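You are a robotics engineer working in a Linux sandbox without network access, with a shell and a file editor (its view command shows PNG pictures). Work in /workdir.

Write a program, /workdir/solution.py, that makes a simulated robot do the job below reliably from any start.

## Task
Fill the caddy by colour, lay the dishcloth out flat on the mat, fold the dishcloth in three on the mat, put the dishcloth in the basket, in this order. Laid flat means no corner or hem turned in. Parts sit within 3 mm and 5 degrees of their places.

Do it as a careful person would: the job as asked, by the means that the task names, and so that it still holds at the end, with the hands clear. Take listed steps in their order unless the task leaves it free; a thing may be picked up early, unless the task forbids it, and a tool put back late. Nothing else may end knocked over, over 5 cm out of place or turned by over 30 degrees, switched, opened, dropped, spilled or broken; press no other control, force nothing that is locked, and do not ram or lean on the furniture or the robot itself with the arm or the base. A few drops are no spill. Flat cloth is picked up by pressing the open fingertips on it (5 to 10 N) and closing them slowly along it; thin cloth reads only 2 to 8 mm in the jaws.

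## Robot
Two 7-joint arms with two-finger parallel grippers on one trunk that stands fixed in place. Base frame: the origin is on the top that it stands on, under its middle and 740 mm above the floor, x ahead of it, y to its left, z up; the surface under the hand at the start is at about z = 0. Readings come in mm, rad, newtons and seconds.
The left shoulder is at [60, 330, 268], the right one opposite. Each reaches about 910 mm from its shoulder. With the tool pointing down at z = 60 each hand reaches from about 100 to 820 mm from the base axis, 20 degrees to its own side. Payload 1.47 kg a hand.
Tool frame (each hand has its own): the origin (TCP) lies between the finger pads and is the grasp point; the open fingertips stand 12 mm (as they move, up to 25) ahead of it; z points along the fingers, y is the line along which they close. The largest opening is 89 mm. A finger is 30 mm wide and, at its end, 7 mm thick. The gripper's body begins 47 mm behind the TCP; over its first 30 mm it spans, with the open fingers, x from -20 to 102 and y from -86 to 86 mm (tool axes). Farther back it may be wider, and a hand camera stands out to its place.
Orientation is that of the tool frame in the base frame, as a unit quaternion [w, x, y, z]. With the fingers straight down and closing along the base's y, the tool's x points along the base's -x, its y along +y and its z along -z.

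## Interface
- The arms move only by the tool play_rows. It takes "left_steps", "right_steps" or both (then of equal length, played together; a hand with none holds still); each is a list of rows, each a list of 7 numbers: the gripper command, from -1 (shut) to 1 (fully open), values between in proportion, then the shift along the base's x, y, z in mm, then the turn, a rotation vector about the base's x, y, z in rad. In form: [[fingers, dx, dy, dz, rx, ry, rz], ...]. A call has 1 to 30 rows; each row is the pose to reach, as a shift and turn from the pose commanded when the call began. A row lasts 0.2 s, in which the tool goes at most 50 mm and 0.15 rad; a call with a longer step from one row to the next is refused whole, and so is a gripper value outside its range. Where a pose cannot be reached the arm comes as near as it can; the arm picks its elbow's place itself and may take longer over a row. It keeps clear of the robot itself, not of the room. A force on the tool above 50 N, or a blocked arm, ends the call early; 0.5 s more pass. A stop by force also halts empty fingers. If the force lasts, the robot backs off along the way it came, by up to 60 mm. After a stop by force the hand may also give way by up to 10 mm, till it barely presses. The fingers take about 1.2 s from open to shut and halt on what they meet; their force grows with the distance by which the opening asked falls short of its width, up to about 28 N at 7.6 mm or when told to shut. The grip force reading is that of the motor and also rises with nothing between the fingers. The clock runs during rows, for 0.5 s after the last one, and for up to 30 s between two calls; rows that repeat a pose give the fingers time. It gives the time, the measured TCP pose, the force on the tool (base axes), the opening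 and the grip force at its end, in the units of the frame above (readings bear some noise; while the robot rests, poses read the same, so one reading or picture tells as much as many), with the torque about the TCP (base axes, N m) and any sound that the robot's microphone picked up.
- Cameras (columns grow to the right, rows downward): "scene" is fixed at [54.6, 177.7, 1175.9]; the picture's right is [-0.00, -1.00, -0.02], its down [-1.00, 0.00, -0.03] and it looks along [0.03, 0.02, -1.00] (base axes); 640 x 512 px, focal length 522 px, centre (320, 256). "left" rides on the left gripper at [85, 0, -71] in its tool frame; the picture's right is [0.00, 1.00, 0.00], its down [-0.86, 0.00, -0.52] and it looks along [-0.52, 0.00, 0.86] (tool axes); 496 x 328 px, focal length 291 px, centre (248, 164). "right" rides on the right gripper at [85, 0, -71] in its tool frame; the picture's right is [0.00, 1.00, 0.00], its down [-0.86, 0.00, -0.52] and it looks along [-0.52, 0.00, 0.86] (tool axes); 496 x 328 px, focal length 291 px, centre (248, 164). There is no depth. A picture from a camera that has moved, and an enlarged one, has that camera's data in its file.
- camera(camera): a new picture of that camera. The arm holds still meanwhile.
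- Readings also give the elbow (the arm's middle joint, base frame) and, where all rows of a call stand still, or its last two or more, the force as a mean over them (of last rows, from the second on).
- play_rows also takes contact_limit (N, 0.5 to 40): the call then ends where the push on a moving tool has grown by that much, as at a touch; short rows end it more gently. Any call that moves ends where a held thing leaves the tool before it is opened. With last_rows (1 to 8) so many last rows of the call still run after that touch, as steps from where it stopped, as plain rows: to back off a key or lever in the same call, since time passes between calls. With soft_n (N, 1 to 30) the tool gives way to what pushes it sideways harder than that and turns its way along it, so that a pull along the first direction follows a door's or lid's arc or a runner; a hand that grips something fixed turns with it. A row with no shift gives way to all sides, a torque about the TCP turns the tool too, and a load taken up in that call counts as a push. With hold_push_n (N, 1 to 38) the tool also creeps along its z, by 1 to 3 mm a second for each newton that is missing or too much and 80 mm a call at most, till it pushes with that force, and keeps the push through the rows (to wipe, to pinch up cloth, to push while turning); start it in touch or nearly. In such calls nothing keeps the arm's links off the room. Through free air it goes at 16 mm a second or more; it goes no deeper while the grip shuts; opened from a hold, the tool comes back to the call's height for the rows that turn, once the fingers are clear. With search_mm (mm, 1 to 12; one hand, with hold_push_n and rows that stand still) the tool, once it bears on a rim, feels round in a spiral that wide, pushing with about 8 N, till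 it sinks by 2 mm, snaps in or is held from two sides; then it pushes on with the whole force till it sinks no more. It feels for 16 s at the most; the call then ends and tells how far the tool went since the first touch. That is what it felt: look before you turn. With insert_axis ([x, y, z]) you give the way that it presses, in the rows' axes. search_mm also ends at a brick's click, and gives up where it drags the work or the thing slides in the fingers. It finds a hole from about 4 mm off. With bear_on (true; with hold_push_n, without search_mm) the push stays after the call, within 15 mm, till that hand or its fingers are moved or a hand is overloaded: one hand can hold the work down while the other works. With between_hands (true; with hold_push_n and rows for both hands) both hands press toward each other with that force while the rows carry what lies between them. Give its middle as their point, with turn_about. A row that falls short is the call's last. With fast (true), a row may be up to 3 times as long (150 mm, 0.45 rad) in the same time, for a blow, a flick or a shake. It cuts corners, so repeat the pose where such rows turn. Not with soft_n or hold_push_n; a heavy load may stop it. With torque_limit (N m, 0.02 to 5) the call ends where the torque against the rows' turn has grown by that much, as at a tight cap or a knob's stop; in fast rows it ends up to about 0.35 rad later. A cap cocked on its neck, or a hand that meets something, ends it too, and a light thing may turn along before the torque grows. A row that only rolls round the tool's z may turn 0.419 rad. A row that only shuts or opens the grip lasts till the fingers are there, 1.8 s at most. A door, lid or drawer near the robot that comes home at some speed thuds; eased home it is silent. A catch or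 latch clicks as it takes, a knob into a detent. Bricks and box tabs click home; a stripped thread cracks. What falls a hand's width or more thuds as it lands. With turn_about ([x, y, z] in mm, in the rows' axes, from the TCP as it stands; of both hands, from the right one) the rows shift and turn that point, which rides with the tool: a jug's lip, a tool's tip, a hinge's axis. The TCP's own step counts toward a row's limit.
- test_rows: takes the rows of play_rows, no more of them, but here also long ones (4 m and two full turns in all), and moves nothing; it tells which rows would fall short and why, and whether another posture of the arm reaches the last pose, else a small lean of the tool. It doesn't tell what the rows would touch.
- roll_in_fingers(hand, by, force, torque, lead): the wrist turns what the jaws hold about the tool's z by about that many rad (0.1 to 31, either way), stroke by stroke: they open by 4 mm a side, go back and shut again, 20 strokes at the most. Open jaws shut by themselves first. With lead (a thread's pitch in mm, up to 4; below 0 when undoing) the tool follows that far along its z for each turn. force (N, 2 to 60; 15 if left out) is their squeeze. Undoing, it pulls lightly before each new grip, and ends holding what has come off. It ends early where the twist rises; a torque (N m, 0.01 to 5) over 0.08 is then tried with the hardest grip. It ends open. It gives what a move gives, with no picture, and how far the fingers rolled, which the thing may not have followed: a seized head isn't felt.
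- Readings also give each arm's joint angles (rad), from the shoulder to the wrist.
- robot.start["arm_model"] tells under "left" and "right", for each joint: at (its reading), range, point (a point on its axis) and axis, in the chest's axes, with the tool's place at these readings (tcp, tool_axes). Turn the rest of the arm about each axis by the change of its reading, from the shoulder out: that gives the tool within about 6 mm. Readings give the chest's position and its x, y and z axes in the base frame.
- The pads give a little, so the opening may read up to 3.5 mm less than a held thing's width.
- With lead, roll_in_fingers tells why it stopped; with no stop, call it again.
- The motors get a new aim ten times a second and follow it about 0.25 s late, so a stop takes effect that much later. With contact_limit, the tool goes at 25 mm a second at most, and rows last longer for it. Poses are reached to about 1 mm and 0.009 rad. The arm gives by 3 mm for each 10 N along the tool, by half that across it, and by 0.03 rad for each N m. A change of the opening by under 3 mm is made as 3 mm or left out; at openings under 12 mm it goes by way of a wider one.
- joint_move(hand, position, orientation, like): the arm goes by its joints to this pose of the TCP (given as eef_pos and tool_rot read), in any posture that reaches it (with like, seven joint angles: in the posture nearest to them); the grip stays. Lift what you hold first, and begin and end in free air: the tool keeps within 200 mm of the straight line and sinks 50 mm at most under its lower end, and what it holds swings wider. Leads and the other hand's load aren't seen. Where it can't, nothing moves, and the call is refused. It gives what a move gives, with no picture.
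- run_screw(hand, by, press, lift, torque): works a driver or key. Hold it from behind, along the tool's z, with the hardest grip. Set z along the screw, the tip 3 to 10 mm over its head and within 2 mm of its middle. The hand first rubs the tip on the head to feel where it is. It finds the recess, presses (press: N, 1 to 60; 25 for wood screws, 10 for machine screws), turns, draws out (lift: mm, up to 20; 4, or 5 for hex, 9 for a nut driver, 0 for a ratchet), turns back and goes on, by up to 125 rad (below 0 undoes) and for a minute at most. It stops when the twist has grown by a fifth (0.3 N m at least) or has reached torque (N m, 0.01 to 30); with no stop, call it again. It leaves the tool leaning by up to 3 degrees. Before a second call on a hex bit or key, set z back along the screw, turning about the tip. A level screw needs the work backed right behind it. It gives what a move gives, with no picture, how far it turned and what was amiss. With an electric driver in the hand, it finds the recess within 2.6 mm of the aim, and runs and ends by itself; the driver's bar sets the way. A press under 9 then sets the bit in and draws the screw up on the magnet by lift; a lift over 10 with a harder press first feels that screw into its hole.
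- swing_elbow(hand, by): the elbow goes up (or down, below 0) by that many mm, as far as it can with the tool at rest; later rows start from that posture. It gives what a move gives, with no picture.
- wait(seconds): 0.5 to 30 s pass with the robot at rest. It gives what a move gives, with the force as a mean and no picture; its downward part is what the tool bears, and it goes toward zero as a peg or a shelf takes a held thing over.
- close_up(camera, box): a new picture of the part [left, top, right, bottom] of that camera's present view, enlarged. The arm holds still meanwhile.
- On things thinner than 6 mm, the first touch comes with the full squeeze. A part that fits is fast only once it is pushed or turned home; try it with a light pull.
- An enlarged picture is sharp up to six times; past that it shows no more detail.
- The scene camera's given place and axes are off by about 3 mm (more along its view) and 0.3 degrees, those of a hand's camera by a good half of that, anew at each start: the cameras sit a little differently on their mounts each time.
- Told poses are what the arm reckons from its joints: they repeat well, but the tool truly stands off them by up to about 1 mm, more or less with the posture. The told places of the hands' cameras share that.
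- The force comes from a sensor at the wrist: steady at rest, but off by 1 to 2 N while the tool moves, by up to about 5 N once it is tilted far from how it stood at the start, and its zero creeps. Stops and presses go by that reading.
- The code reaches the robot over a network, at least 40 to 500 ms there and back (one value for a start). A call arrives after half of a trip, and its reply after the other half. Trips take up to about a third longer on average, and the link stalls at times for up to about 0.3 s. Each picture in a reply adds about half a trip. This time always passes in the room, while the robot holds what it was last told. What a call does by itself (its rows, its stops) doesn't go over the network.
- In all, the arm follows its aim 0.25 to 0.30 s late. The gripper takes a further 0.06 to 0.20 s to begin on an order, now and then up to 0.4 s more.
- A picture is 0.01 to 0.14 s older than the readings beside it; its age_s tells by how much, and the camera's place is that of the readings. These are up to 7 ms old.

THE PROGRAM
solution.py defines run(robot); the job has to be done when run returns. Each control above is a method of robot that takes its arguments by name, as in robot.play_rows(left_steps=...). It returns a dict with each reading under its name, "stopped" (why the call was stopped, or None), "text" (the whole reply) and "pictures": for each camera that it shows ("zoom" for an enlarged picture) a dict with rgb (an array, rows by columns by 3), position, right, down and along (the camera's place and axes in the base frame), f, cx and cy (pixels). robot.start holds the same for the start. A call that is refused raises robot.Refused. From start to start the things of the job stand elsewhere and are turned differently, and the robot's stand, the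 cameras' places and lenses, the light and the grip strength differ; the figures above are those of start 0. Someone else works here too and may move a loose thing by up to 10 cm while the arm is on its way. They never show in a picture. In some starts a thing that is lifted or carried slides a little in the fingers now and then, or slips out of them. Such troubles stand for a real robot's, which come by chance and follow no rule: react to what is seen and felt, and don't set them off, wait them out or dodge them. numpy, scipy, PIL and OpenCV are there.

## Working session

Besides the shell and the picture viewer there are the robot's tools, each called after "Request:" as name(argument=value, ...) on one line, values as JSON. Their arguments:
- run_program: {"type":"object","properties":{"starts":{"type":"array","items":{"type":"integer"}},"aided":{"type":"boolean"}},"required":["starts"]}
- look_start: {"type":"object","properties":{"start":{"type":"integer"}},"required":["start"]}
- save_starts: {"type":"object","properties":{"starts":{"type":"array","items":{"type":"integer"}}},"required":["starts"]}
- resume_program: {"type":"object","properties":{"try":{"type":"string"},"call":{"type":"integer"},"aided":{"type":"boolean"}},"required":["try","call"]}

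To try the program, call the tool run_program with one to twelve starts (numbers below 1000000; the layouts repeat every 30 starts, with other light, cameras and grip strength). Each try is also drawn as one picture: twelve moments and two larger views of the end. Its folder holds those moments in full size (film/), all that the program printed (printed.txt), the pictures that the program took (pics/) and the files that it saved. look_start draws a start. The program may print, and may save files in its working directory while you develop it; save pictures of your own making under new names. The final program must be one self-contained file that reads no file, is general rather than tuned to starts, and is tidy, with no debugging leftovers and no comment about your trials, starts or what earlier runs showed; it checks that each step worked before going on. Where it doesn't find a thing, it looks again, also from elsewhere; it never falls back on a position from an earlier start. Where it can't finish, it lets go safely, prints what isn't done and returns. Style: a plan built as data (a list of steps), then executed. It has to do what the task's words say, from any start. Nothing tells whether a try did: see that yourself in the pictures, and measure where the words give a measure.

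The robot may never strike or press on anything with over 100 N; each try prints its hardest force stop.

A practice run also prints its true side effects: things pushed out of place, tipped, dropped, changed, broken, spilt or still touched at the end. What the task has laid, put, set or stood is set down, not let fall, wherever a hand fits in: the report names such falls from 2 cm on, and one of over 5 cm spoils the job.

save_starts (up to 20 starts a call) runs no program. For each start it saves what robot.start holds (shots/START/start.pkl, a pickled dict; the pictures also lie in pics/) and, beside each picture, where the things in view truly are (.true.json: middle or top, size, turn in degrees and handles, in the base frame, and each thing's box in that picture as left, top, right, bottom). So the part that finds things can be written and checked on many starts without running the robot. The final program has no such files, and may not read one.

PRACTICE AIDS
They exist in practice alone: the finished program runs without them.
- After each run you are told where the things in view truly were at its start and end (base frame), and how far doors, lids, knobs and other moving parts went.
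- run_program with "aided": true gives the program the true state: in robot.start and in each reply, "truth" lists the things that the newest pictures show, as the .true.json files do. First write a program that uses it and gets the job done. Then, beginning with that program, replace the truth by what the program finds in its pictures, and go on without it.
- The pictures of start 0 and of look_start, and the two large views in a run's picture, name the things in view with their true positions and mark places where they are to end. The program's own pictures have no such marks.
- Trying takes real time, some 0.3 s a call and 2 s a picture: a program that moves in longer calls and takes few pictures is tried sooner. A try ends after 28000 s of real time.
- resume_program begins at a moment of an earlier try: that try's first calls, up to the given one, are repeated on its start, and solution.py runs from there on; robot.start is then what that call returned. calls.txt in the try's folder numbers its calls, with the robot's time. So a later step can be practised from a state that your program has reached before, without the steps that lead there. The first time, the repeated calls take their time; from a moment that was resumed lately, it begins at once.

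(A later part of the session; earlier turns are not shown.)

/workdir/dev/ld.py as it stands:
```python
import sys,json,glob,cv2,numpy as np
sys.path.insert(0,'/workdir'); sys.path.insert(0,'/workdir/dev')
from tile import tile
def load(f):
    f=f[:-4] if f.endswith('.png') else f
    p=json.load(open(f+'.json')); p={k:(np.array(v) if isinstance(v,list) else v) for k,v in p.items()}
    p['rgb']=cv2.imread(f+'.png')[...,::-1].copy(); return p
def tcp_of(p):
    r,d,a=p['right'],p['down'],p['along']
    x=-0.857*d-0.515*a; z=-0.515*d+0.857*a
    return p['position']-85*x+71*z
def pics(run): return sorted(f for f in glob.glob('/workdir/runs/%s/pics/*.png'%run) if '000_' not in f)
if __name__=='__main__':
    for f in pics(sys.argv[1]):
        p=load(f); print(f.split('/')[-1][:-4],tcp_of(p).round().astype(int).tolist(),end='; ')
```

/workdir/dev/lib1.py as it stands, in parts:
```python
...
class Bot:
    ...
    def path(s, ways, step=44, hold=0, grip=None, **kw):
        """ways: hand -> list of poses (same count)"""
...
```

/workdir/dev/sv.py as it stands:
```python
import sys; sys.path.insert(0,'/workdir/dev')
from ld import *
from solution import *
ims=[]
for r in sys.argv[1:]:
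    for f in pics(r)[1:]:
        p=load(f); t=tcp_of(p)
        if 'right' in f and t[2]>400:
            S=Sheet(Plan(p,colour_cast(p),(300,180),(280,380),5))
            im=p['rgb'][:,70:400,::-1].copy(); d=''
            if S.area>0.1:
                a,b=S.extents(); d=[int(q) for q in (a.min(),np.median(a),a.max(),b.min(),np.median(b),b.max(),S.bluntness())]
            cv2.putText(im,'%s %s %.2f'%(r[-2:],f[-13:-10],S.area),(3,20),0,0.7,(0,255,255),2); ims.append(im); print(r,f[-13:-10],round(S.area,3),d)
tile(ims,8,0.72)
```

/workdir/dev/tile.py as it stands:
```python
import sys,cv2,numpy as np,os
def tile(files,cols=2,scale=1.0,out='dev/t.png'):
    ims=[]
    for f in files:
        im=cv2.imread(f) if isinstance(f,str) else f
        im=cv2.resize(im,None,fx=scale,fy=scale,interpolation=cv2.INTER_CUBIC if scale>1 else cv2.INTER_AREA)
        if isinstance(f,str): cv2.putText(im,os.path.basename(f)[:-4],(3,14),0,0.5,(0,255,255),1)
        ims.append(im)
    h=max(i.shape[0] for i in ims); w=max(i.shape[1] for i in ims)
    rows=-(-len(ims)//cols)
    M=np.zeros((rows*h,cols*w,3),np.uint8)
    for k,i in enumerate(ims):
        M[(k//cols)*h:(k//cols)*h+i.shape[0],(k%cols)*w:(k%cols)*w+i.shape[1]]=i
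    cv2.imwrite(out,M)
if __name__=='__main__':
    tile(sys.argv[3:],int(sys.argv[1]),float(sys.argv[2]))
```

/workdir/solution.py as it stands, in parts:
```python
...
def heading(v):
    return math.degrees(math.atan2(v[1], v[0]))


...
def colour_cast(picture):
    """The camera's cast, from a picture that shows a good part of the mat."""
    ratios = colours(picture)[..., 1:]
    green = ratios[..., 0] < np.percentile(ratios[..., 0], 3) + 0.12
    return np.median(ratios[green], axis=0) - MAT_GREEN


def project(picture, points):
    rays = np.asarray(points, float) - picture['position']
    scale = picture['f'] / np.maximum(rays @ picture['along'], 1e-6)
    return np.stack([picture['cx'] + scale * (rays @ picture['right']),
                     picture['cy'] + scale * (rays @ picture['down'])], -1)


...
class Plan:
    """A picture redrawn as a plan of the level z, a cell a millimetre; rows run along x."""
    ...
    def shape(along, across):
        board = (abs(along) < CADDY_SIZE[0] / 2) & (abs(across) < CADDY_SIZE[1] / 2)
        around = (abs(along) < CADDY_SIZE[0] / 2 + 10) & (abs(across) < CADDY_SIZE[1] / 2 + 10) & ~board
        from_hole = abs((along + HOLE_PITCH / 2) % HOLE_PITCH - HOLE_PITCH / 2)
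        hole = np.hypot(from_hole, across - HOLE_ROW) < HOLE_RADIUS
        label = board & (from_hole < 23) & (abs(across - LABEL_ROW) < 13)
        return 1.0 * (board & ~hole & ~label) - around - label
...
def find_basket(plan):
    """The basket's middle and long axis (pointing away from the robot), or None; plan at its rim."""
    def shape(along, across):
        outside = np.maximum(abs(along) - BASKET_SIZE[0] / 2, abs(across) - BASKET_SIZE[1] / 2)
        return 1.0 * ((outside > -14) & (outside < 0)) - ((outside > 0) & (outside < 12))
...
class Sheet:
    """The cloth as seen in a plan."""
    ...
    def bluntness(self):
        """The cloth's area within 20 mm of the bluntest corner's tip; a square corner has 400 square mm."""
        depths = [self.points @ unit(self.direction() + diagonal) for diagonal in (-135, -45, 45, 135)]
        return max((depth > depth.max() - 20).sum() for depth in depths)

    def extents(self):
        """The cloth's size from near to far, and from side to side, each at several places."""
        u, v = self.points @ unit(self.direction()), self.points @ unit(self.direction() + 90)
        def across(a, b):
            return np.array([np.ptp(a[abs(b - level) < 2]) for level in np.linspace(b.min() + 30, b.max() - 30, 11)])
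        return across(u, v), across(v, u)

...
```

```bash
cd /workdir; cp solution.py dev/final_060.py; cp -r src dev/src_060; cat > dev/verify.py <<'E'
import sys; sys.path.insert(0,'/workdir/dev')
from ld import *
from solution import *
rows=[[],[],[],[]]
for r in sorted(glob.glob('/workdir/runs/%s_start*'%sys.argv[1])):
    r=r.split('/')[-1]; cad=bas=None; mats=[]
    for f in pics(r):
        p=load(f); t=tcp_of(p)
        if t[2]<400: continue
        if 'left' in f and t[1]<0: cad=p
        elif 'left' in f: bas=p
        else: mats.append((p,Sheet(Plan(p,colour_cast(p),(300,180),(280,380),5))))
    k=max([i for i,(p,S) in enumerate(mats) if S.area>0.9] or [0])
    flat,fold_=mats[k],mats[min(k+1,len(mats)-1)]
    def dims(S):
        if S.area<0.1: return None
        a,b=S.extents(); return round(S.area,3),[int(q) for q in (a.min(),np.median(a),a.max(),b.min(),np.median(b),b.max(),S.bluntness())]
    print(r,'passes',k,'flat',dims(flat[1]),'fold',dims(fold_[1]))
    def plan(p,x0,x1,y0,y1,z,s):
        xy=np.array([x0,y0])+np.indices((int((x1-x0)*s),int((y1-y0)*s))).transpose(1,2,0)/s
        px=project(p,np.dstack([xy,np.full(xy.shape[:2],z)])).astype(np.float32)-0.5
        im=cv2.remap(p['rgb'][...,::-1].copy(),px,None,cv2.INTER_CUBIC)[:,::-1].transpose(1,0,2).copy()
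        im=np.clip(im*(235/np.percentile(im,99.5)),0,255).astype(np.uint8)
        cv2.putText(im,r.split('start')[1],(2,16),0,0.6,(0,255,255),2); return im
    s=0.75
    m=find_basket(Plan(bas,colour_cast(bas),(230,590),(330,260),42))[0]
    rows[0].append(np.vstack([plan(cad,80,500,-290,-160,40,s),plan(flat[0],80,500,-75,445,5,s),plan(fold_[0],80,500,-30,200,8,s),plan(bas,m[0]-210,m[0]+210,m[1]-140,m[1]+140,15,s)]))
ims=rows[0]
for j in range(0,len(ims),6): cv2.imwrite('/workdir/dev/v%d.png'%(j//6),np.hstack(ims[j:j+6]))
E
python3 dev/verify.py 060
```

```text
060_start72 passes 3 flat (0.986, [292, 297, 303, 407, 415, 422, 549]) fold (0.362, [308, 312, 315, 139, 149, 154, 836])
060_start73 passes 2 flat (0.965, [287, 293, 300, 405, 413, 422, 660]) fold (0.351, [307, 311, 313, 133, 143, 150, 904])
060_start74 passes 2 flat (0.976, [293, 298, 300, 407, 414, 419, 642]) fold (0.361, [301, 309, 313, 140, 150, 156, 764])
060_start75 passes 2 flat (0.97, [285, 293, 300, 408, 414, 420, 658]) fold (0.369, [298, 304, 309, 149, 152, 159, 691])
060_start76 passes 2 flat (0.977, [292, 296, 299, 410, 414, 419, 620]) fold (0.364, [296, 315, 320, 141, 146, 154, 705])
060_start77 passes 3 flat (0.981, [290, 296, 302, 408, 415, 418, 592]) fold (0.372, [304, 308, 311, 148, 151, 157, 779])
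060_start78 passes 2 flat (0.962, [288, 293, 299, 405, 414, 421, 734]) fold (0.362, [302, 307, 310, 146, 149, 153, 694])
060_start79 passes 2 flat (0.993, [292, 298, 304, 412, 418, 423, 652]) fold (0.354, [304, 313, 317, 135, 146, 150, 742])
060_start80 passes 2 flat (0.964, [286, 294, 301, 408, 411, 416, 644]) fold (0.371, [298, 306, 309, 149, 154, 158, 718])
060_start81 passes 2 flat (0.979, [291, 297, 301, 411, 414, 419, 694]) fold (0.361, [299, 310, 315, 141, 147, 154, 707])
060_start82 passes 4 flat (0.966, [284, 293, 298, 408, 413, 420, 634]) fold (0.355, [299, 304, 308, 138, 146, 156, 612])
060_start83 passes 2 flat (0.962, [289, 294, 300, 402, 412, 420, 678]) fold (0.355, [304, 306, 309, 141, 147, 151, 646])
```

View /workdir/dev/v0.png

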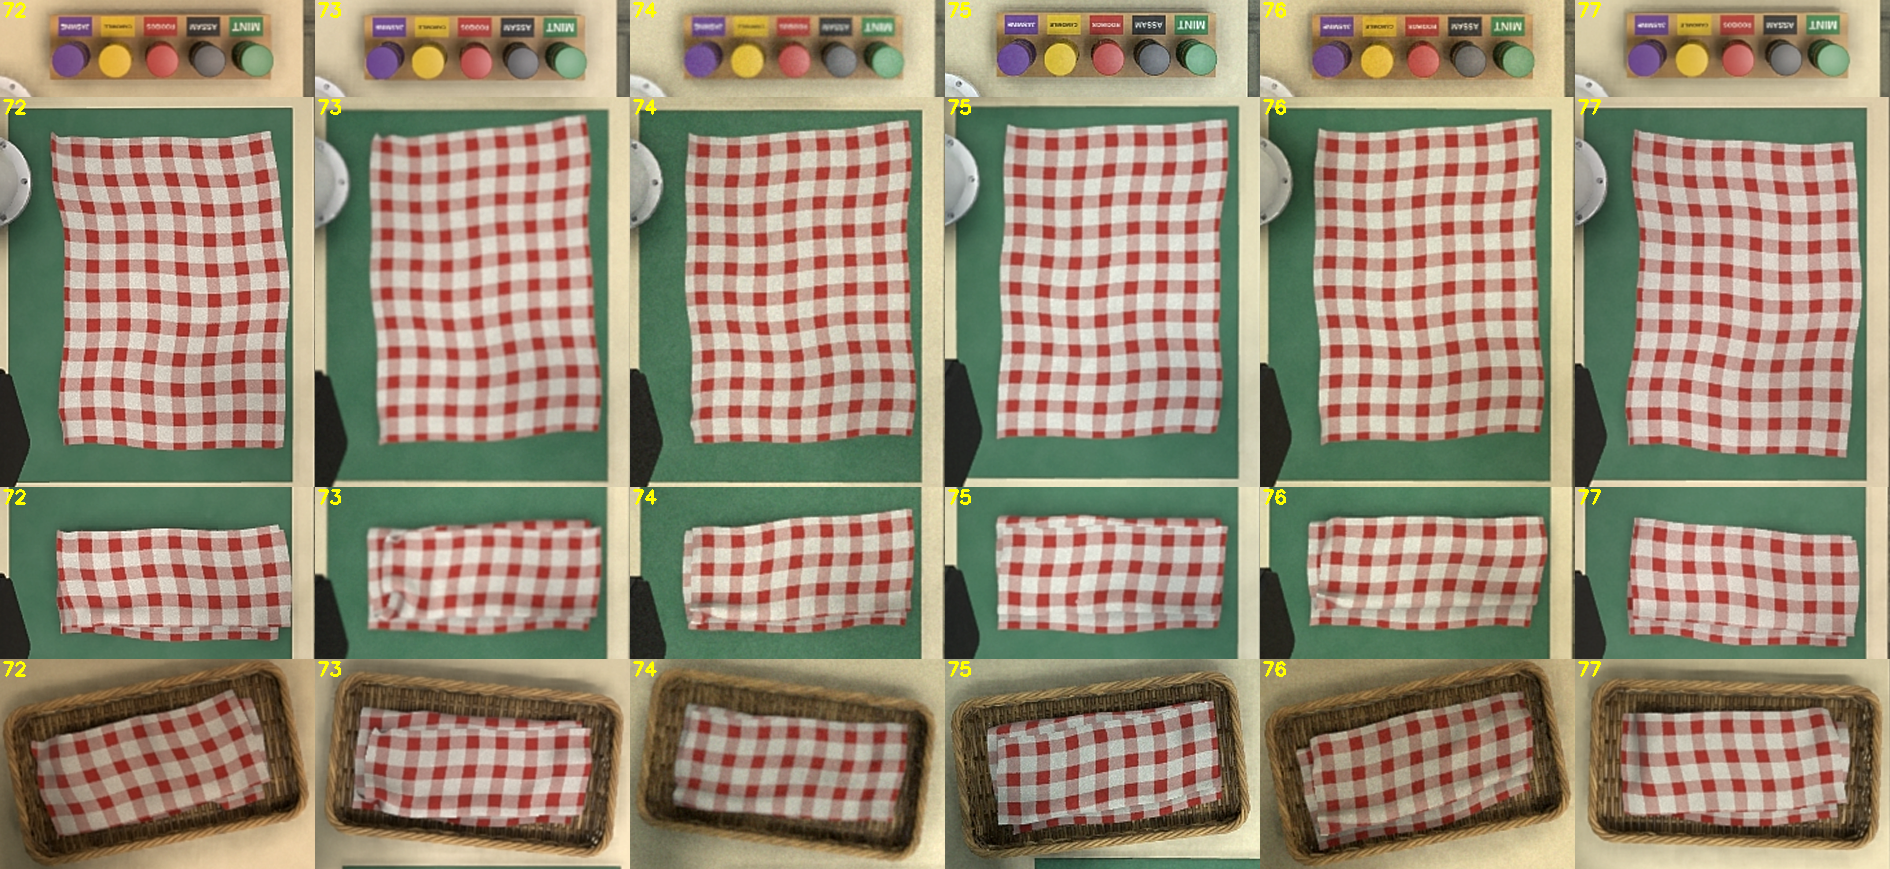

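View /workdir/dev/v1.png

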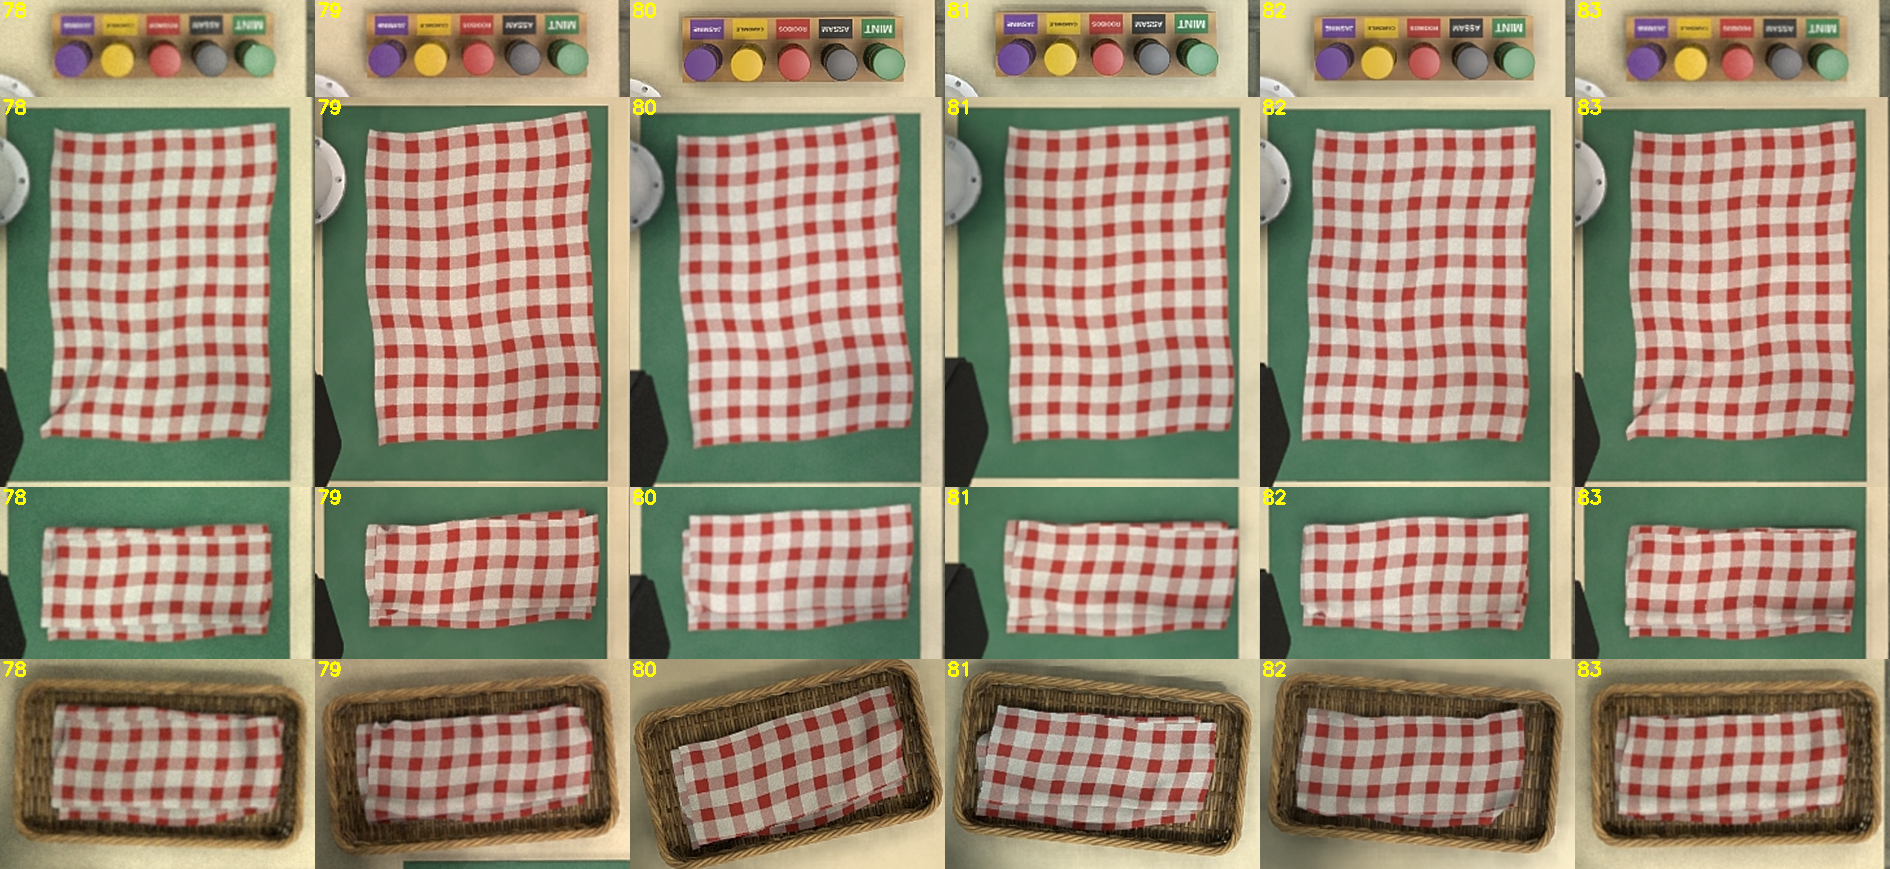

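```bash
cd /workdir; python3 - <<'E'
import sys; sys.path.insert(0,'/workdir/dev')
from ld import *
from solution import *
for r in ['060_start%d'%s for s in (72,75,79,82,74)]+['059_start63']:
    o=[]
    for f in pics(r):
        p=load(f); t=tcp_of(p)
        if t[2]>400 and 'left' in f and t[1]>0:
            m,a=find_basket(Plan(p,colour_cast(p),(230,590),(330,260),42)); o.append((f[-12:-9],m.tolist(),round(heading(a),1)))
    print(r,o)
E
python3 dev/ld.py 060_start75 | sed 's/.*_left \[2[78][0-9], -12[0-9], 43[0-9]\];//'; python3 dev/sv.py 060_start{75,72,82,77} >/dev/null
```

```text
060_start72 [('170', [174.0, 598.0], 10.0), ('301', [174.0, 592.0], 11.0), ('320', [176.0, 592.0], 11.0)]
060_start75 [('157', [182.0, 574.0], 5.0), ('256', [184.0, 560.0], 7.0), ('275', [184.0, 560.0], 6.5)]
060_start79 [('143', [186.0, 564.0], 5.0), ('243', [186.0, 564.0], 5.0), ('262', [186.0, 564.0], 5.0)]
060_start82 [('145', [164.0, 596.0], -4.5), ('310', [162.0, 598.0], -4.5), ('329', [164.0, 596.0], -4.5)]
060_start74 [('146', [178.0, 576.0], -8.0), ('235', [178.0, 576.0], -8.0), ('254', [178.0, 576.0], -8.0)]
059_start63 [('166', [270.0, 606.0], 2.5), ('252', [270.0, 602.0], 3.0), ('271', [270.0, 602.0], 3.5)]
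 157_left [264, 590, 416]; 159_left [306, 547, 175]; 172_right [322, 143, 436]; 175_right [352, 72, 175]; 184_left [352, 267, 175]; 209_right [321, 144, 436]; 213_left [422, 283, 175]; 221_left [415, 113, 85]; 222_right [188, 109, 85]; 230_right [320, 144, 436]; 232_right [385, 8, 175]; 242_right [320, 144, 435]; 244_right [449, -25, 175]; 253_right [320, 144, 436]; 256_left [264, 591, 416]; 259_left [499, 35, 175]; 264_right [520, -114, 284]; 275_left [264, 590, 416]; 
```

View /workdir/dev/t.png

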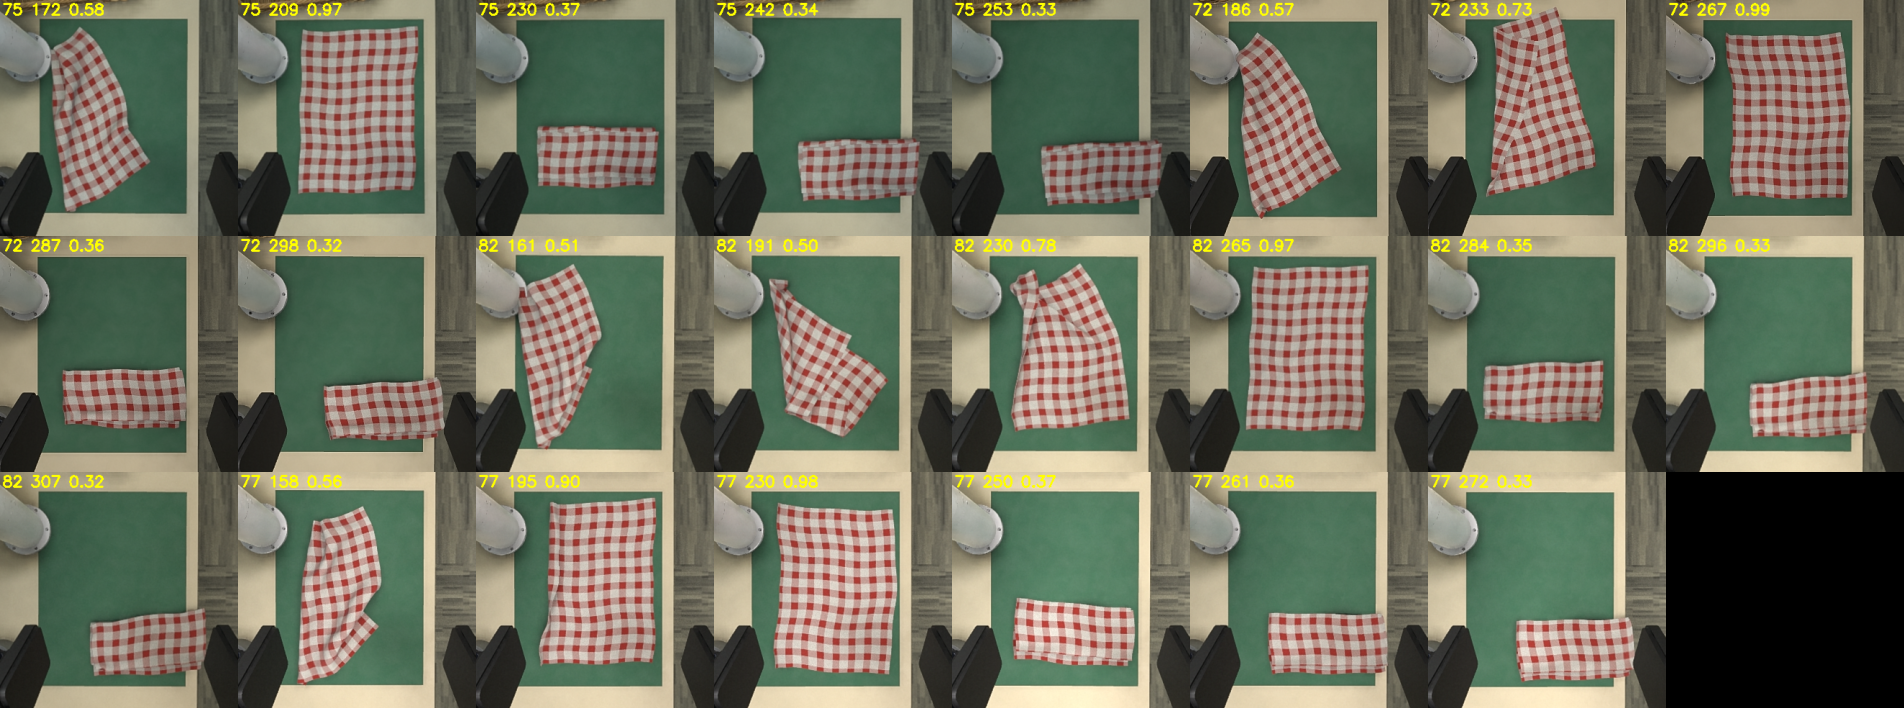

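```bash
cd /workdir && cmp solution.py dev/final_060.py && echo same && wc solution.py && grep -n -i -E "start ?[0-9]|trial|debug|#DEV|truth|open\(|pickle|imwrite" solution.py | head -20; ls
```

```text
same
 1268  7558 60405 solution.py
dev
log.txt
mk.sh
mkfinal.sh
pics
runs
shots
solution.py
src
start0
```

```bash
cd /workdir && cat src/0_head.py && cat src/e_plan.py && cat dev/verify.py
```

```text
"""Fills the tea caddy by colour, spreads the dishcloth on the mat, folds it in three and lays it in the basket.

PLAN, at the end, lists the steps. Each is an action and a check by camera, and is repeated until the check holds.
Lengths are in mm and angles in degrees, in the robot's base frame.
"""


# ---------------------------------------------------------------- the plan

Step = collections.namedtuple('Step', 'name act is_done tries needs_previous')

PLAN = [
    Step('find the mat', survey_mat, lambda job: job.mat is not None, 2, False),
    Step('fill the caddy by colour', fill_caddy, caddy_is_full, 14, False),
    Step('lay the dishcloth out flat', lay_flat, cloth_is_flat, 20, False),
    Step('fold the dishcloth in three', fold, cloth_is_folded, 6, True),
    Step('put the dishcloth in the basket', put_in_basket, cloth_is_in_basket, 7, True),
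]


def put_down(job):
    """Sets down whatever the hands still hold, and leaves them open."""
    arms = job.arms
    if arms.opening['left'] == 0 and holds_tin(arms):
        lower_and_let_go(arms, arms.pose('left')[:2], TIN_GRIP - 4)
    holding = [hand for hand in HANDS if holds_cloth(arms, hand)][:1]
    for hand in HANDS:
        if arms.opening[hand] == 0 and hand not in holding:
            let_go(arms, [hand], 50)
    if holding == ['left']:
        arms.go('right', RIGHT_ASIDE)
    for hand in holding:
        trail(job, hand)


def succeeds(job, *actions):
    """Does these in turn and returns the last one's answer; after a setback the hands are emptied."""
    try:
        return [action(job) for action in actions][-1]
    except (Setback, job.arms.robot.Refused) as setback:
        print('Setback:', setback)
        put_down(job)
        return False


def run(robot):
    job = Job(robot)
    tries = collections.Counter()
    at = 0
    while at < len(PLAN) and tries[at] < PLAN[at].tries:
        tries[at] += 1
        if succeeds(job, PLAN[at].act, PLAN[at].is_done):
            print('Done:', PLAN[at].name)
            at += 1
            continue
        while PLAN[at].needs_previous and not succeeds(job, PLAN[at - 1].is_done):
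            at -= 1
    for step in PLAN[at:]:
        print('Not done:', step.name)
import sys; sys.path.insert(0,'/workdir/dev')
from ld import *
from solution import *
rows=[[],[],[],[]]
for r in sorted(glob.glob('/workdir/runs/%s_start*'%sys.argv[1])):
    r=r.split('/')[-1]; cad=bas=None; mats=[]
    for f in pics(r):
        p=load(f); t=tcp_of(p)
        if t[2]<400: continue
        if 'left' in f and t[1]<0: cad=p
        elif 'left' in f: bas=p
        else: mats.append((p,Sheet(Plan(p,colour_cast(p),(300,180),(280,380),5))))
    k=max([i for i,(p,S) in enumerate(mats) if S.area>0.9] or [0])
    flat,fold_=mats[k],mats[min(k+1,len(mats)-1)]
    def dims(S):
        if S.area<0.1: return None
        a,b=S.extents(); return round(S.area,3),[int(q) for q in (a.min(),np.median(a),a.max(),b.min(),np.median(b),b.max(),S.bluntness())]
    print(r,'passes',k,'flat',dims(flat[1]),'fold',dims(fold_[1]))
    def plan(p,x0,x1,y0,y1,z,s):
        xy=np.array([x0,y0])+np.indices((int((x1-x0)*s),int((y1-y0)*s))).transpose(1,2,0)/s
        px=project(p,np.dstack([xy,np.full(xy.shape[:2],z)])).astype(np.float32)-0.5
        im=cv2.remap(p['rgb'][...,::-1].copy(),px,None,cv2.INTER_CUBIC)[:,::-1].transpose(1,0,2).copy()
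        im=np.clip(im*(235/np.percentile(im,99.5)),0,255).astype(np.uint8)
        cv2.putText(im,r.split('start')[1],(2,16),0,0.6,(0,255,255),2); return im
    s=0.75
    m=find_basket(Plan(bas,colour_cast(bas),(230,590),(330,260),42))[0]
    rows[0].append(np.vstack([plan(cad,80,500,-290,-160,40,s),plan(flat[0],80,500,-75,445,5,s),plan(fold_[0],80,500,-30,200,8,s),plan(bas,m[0]-210,m[0]+210,m[1]-140,m[1]+140,15,s)]))
ims=rows[0]
for j in range(0,len(ims),6): cv2.imwrite('/workdir/dev/v%d.png'%(j//6),np.hstack(ims[j:j+6]))
```

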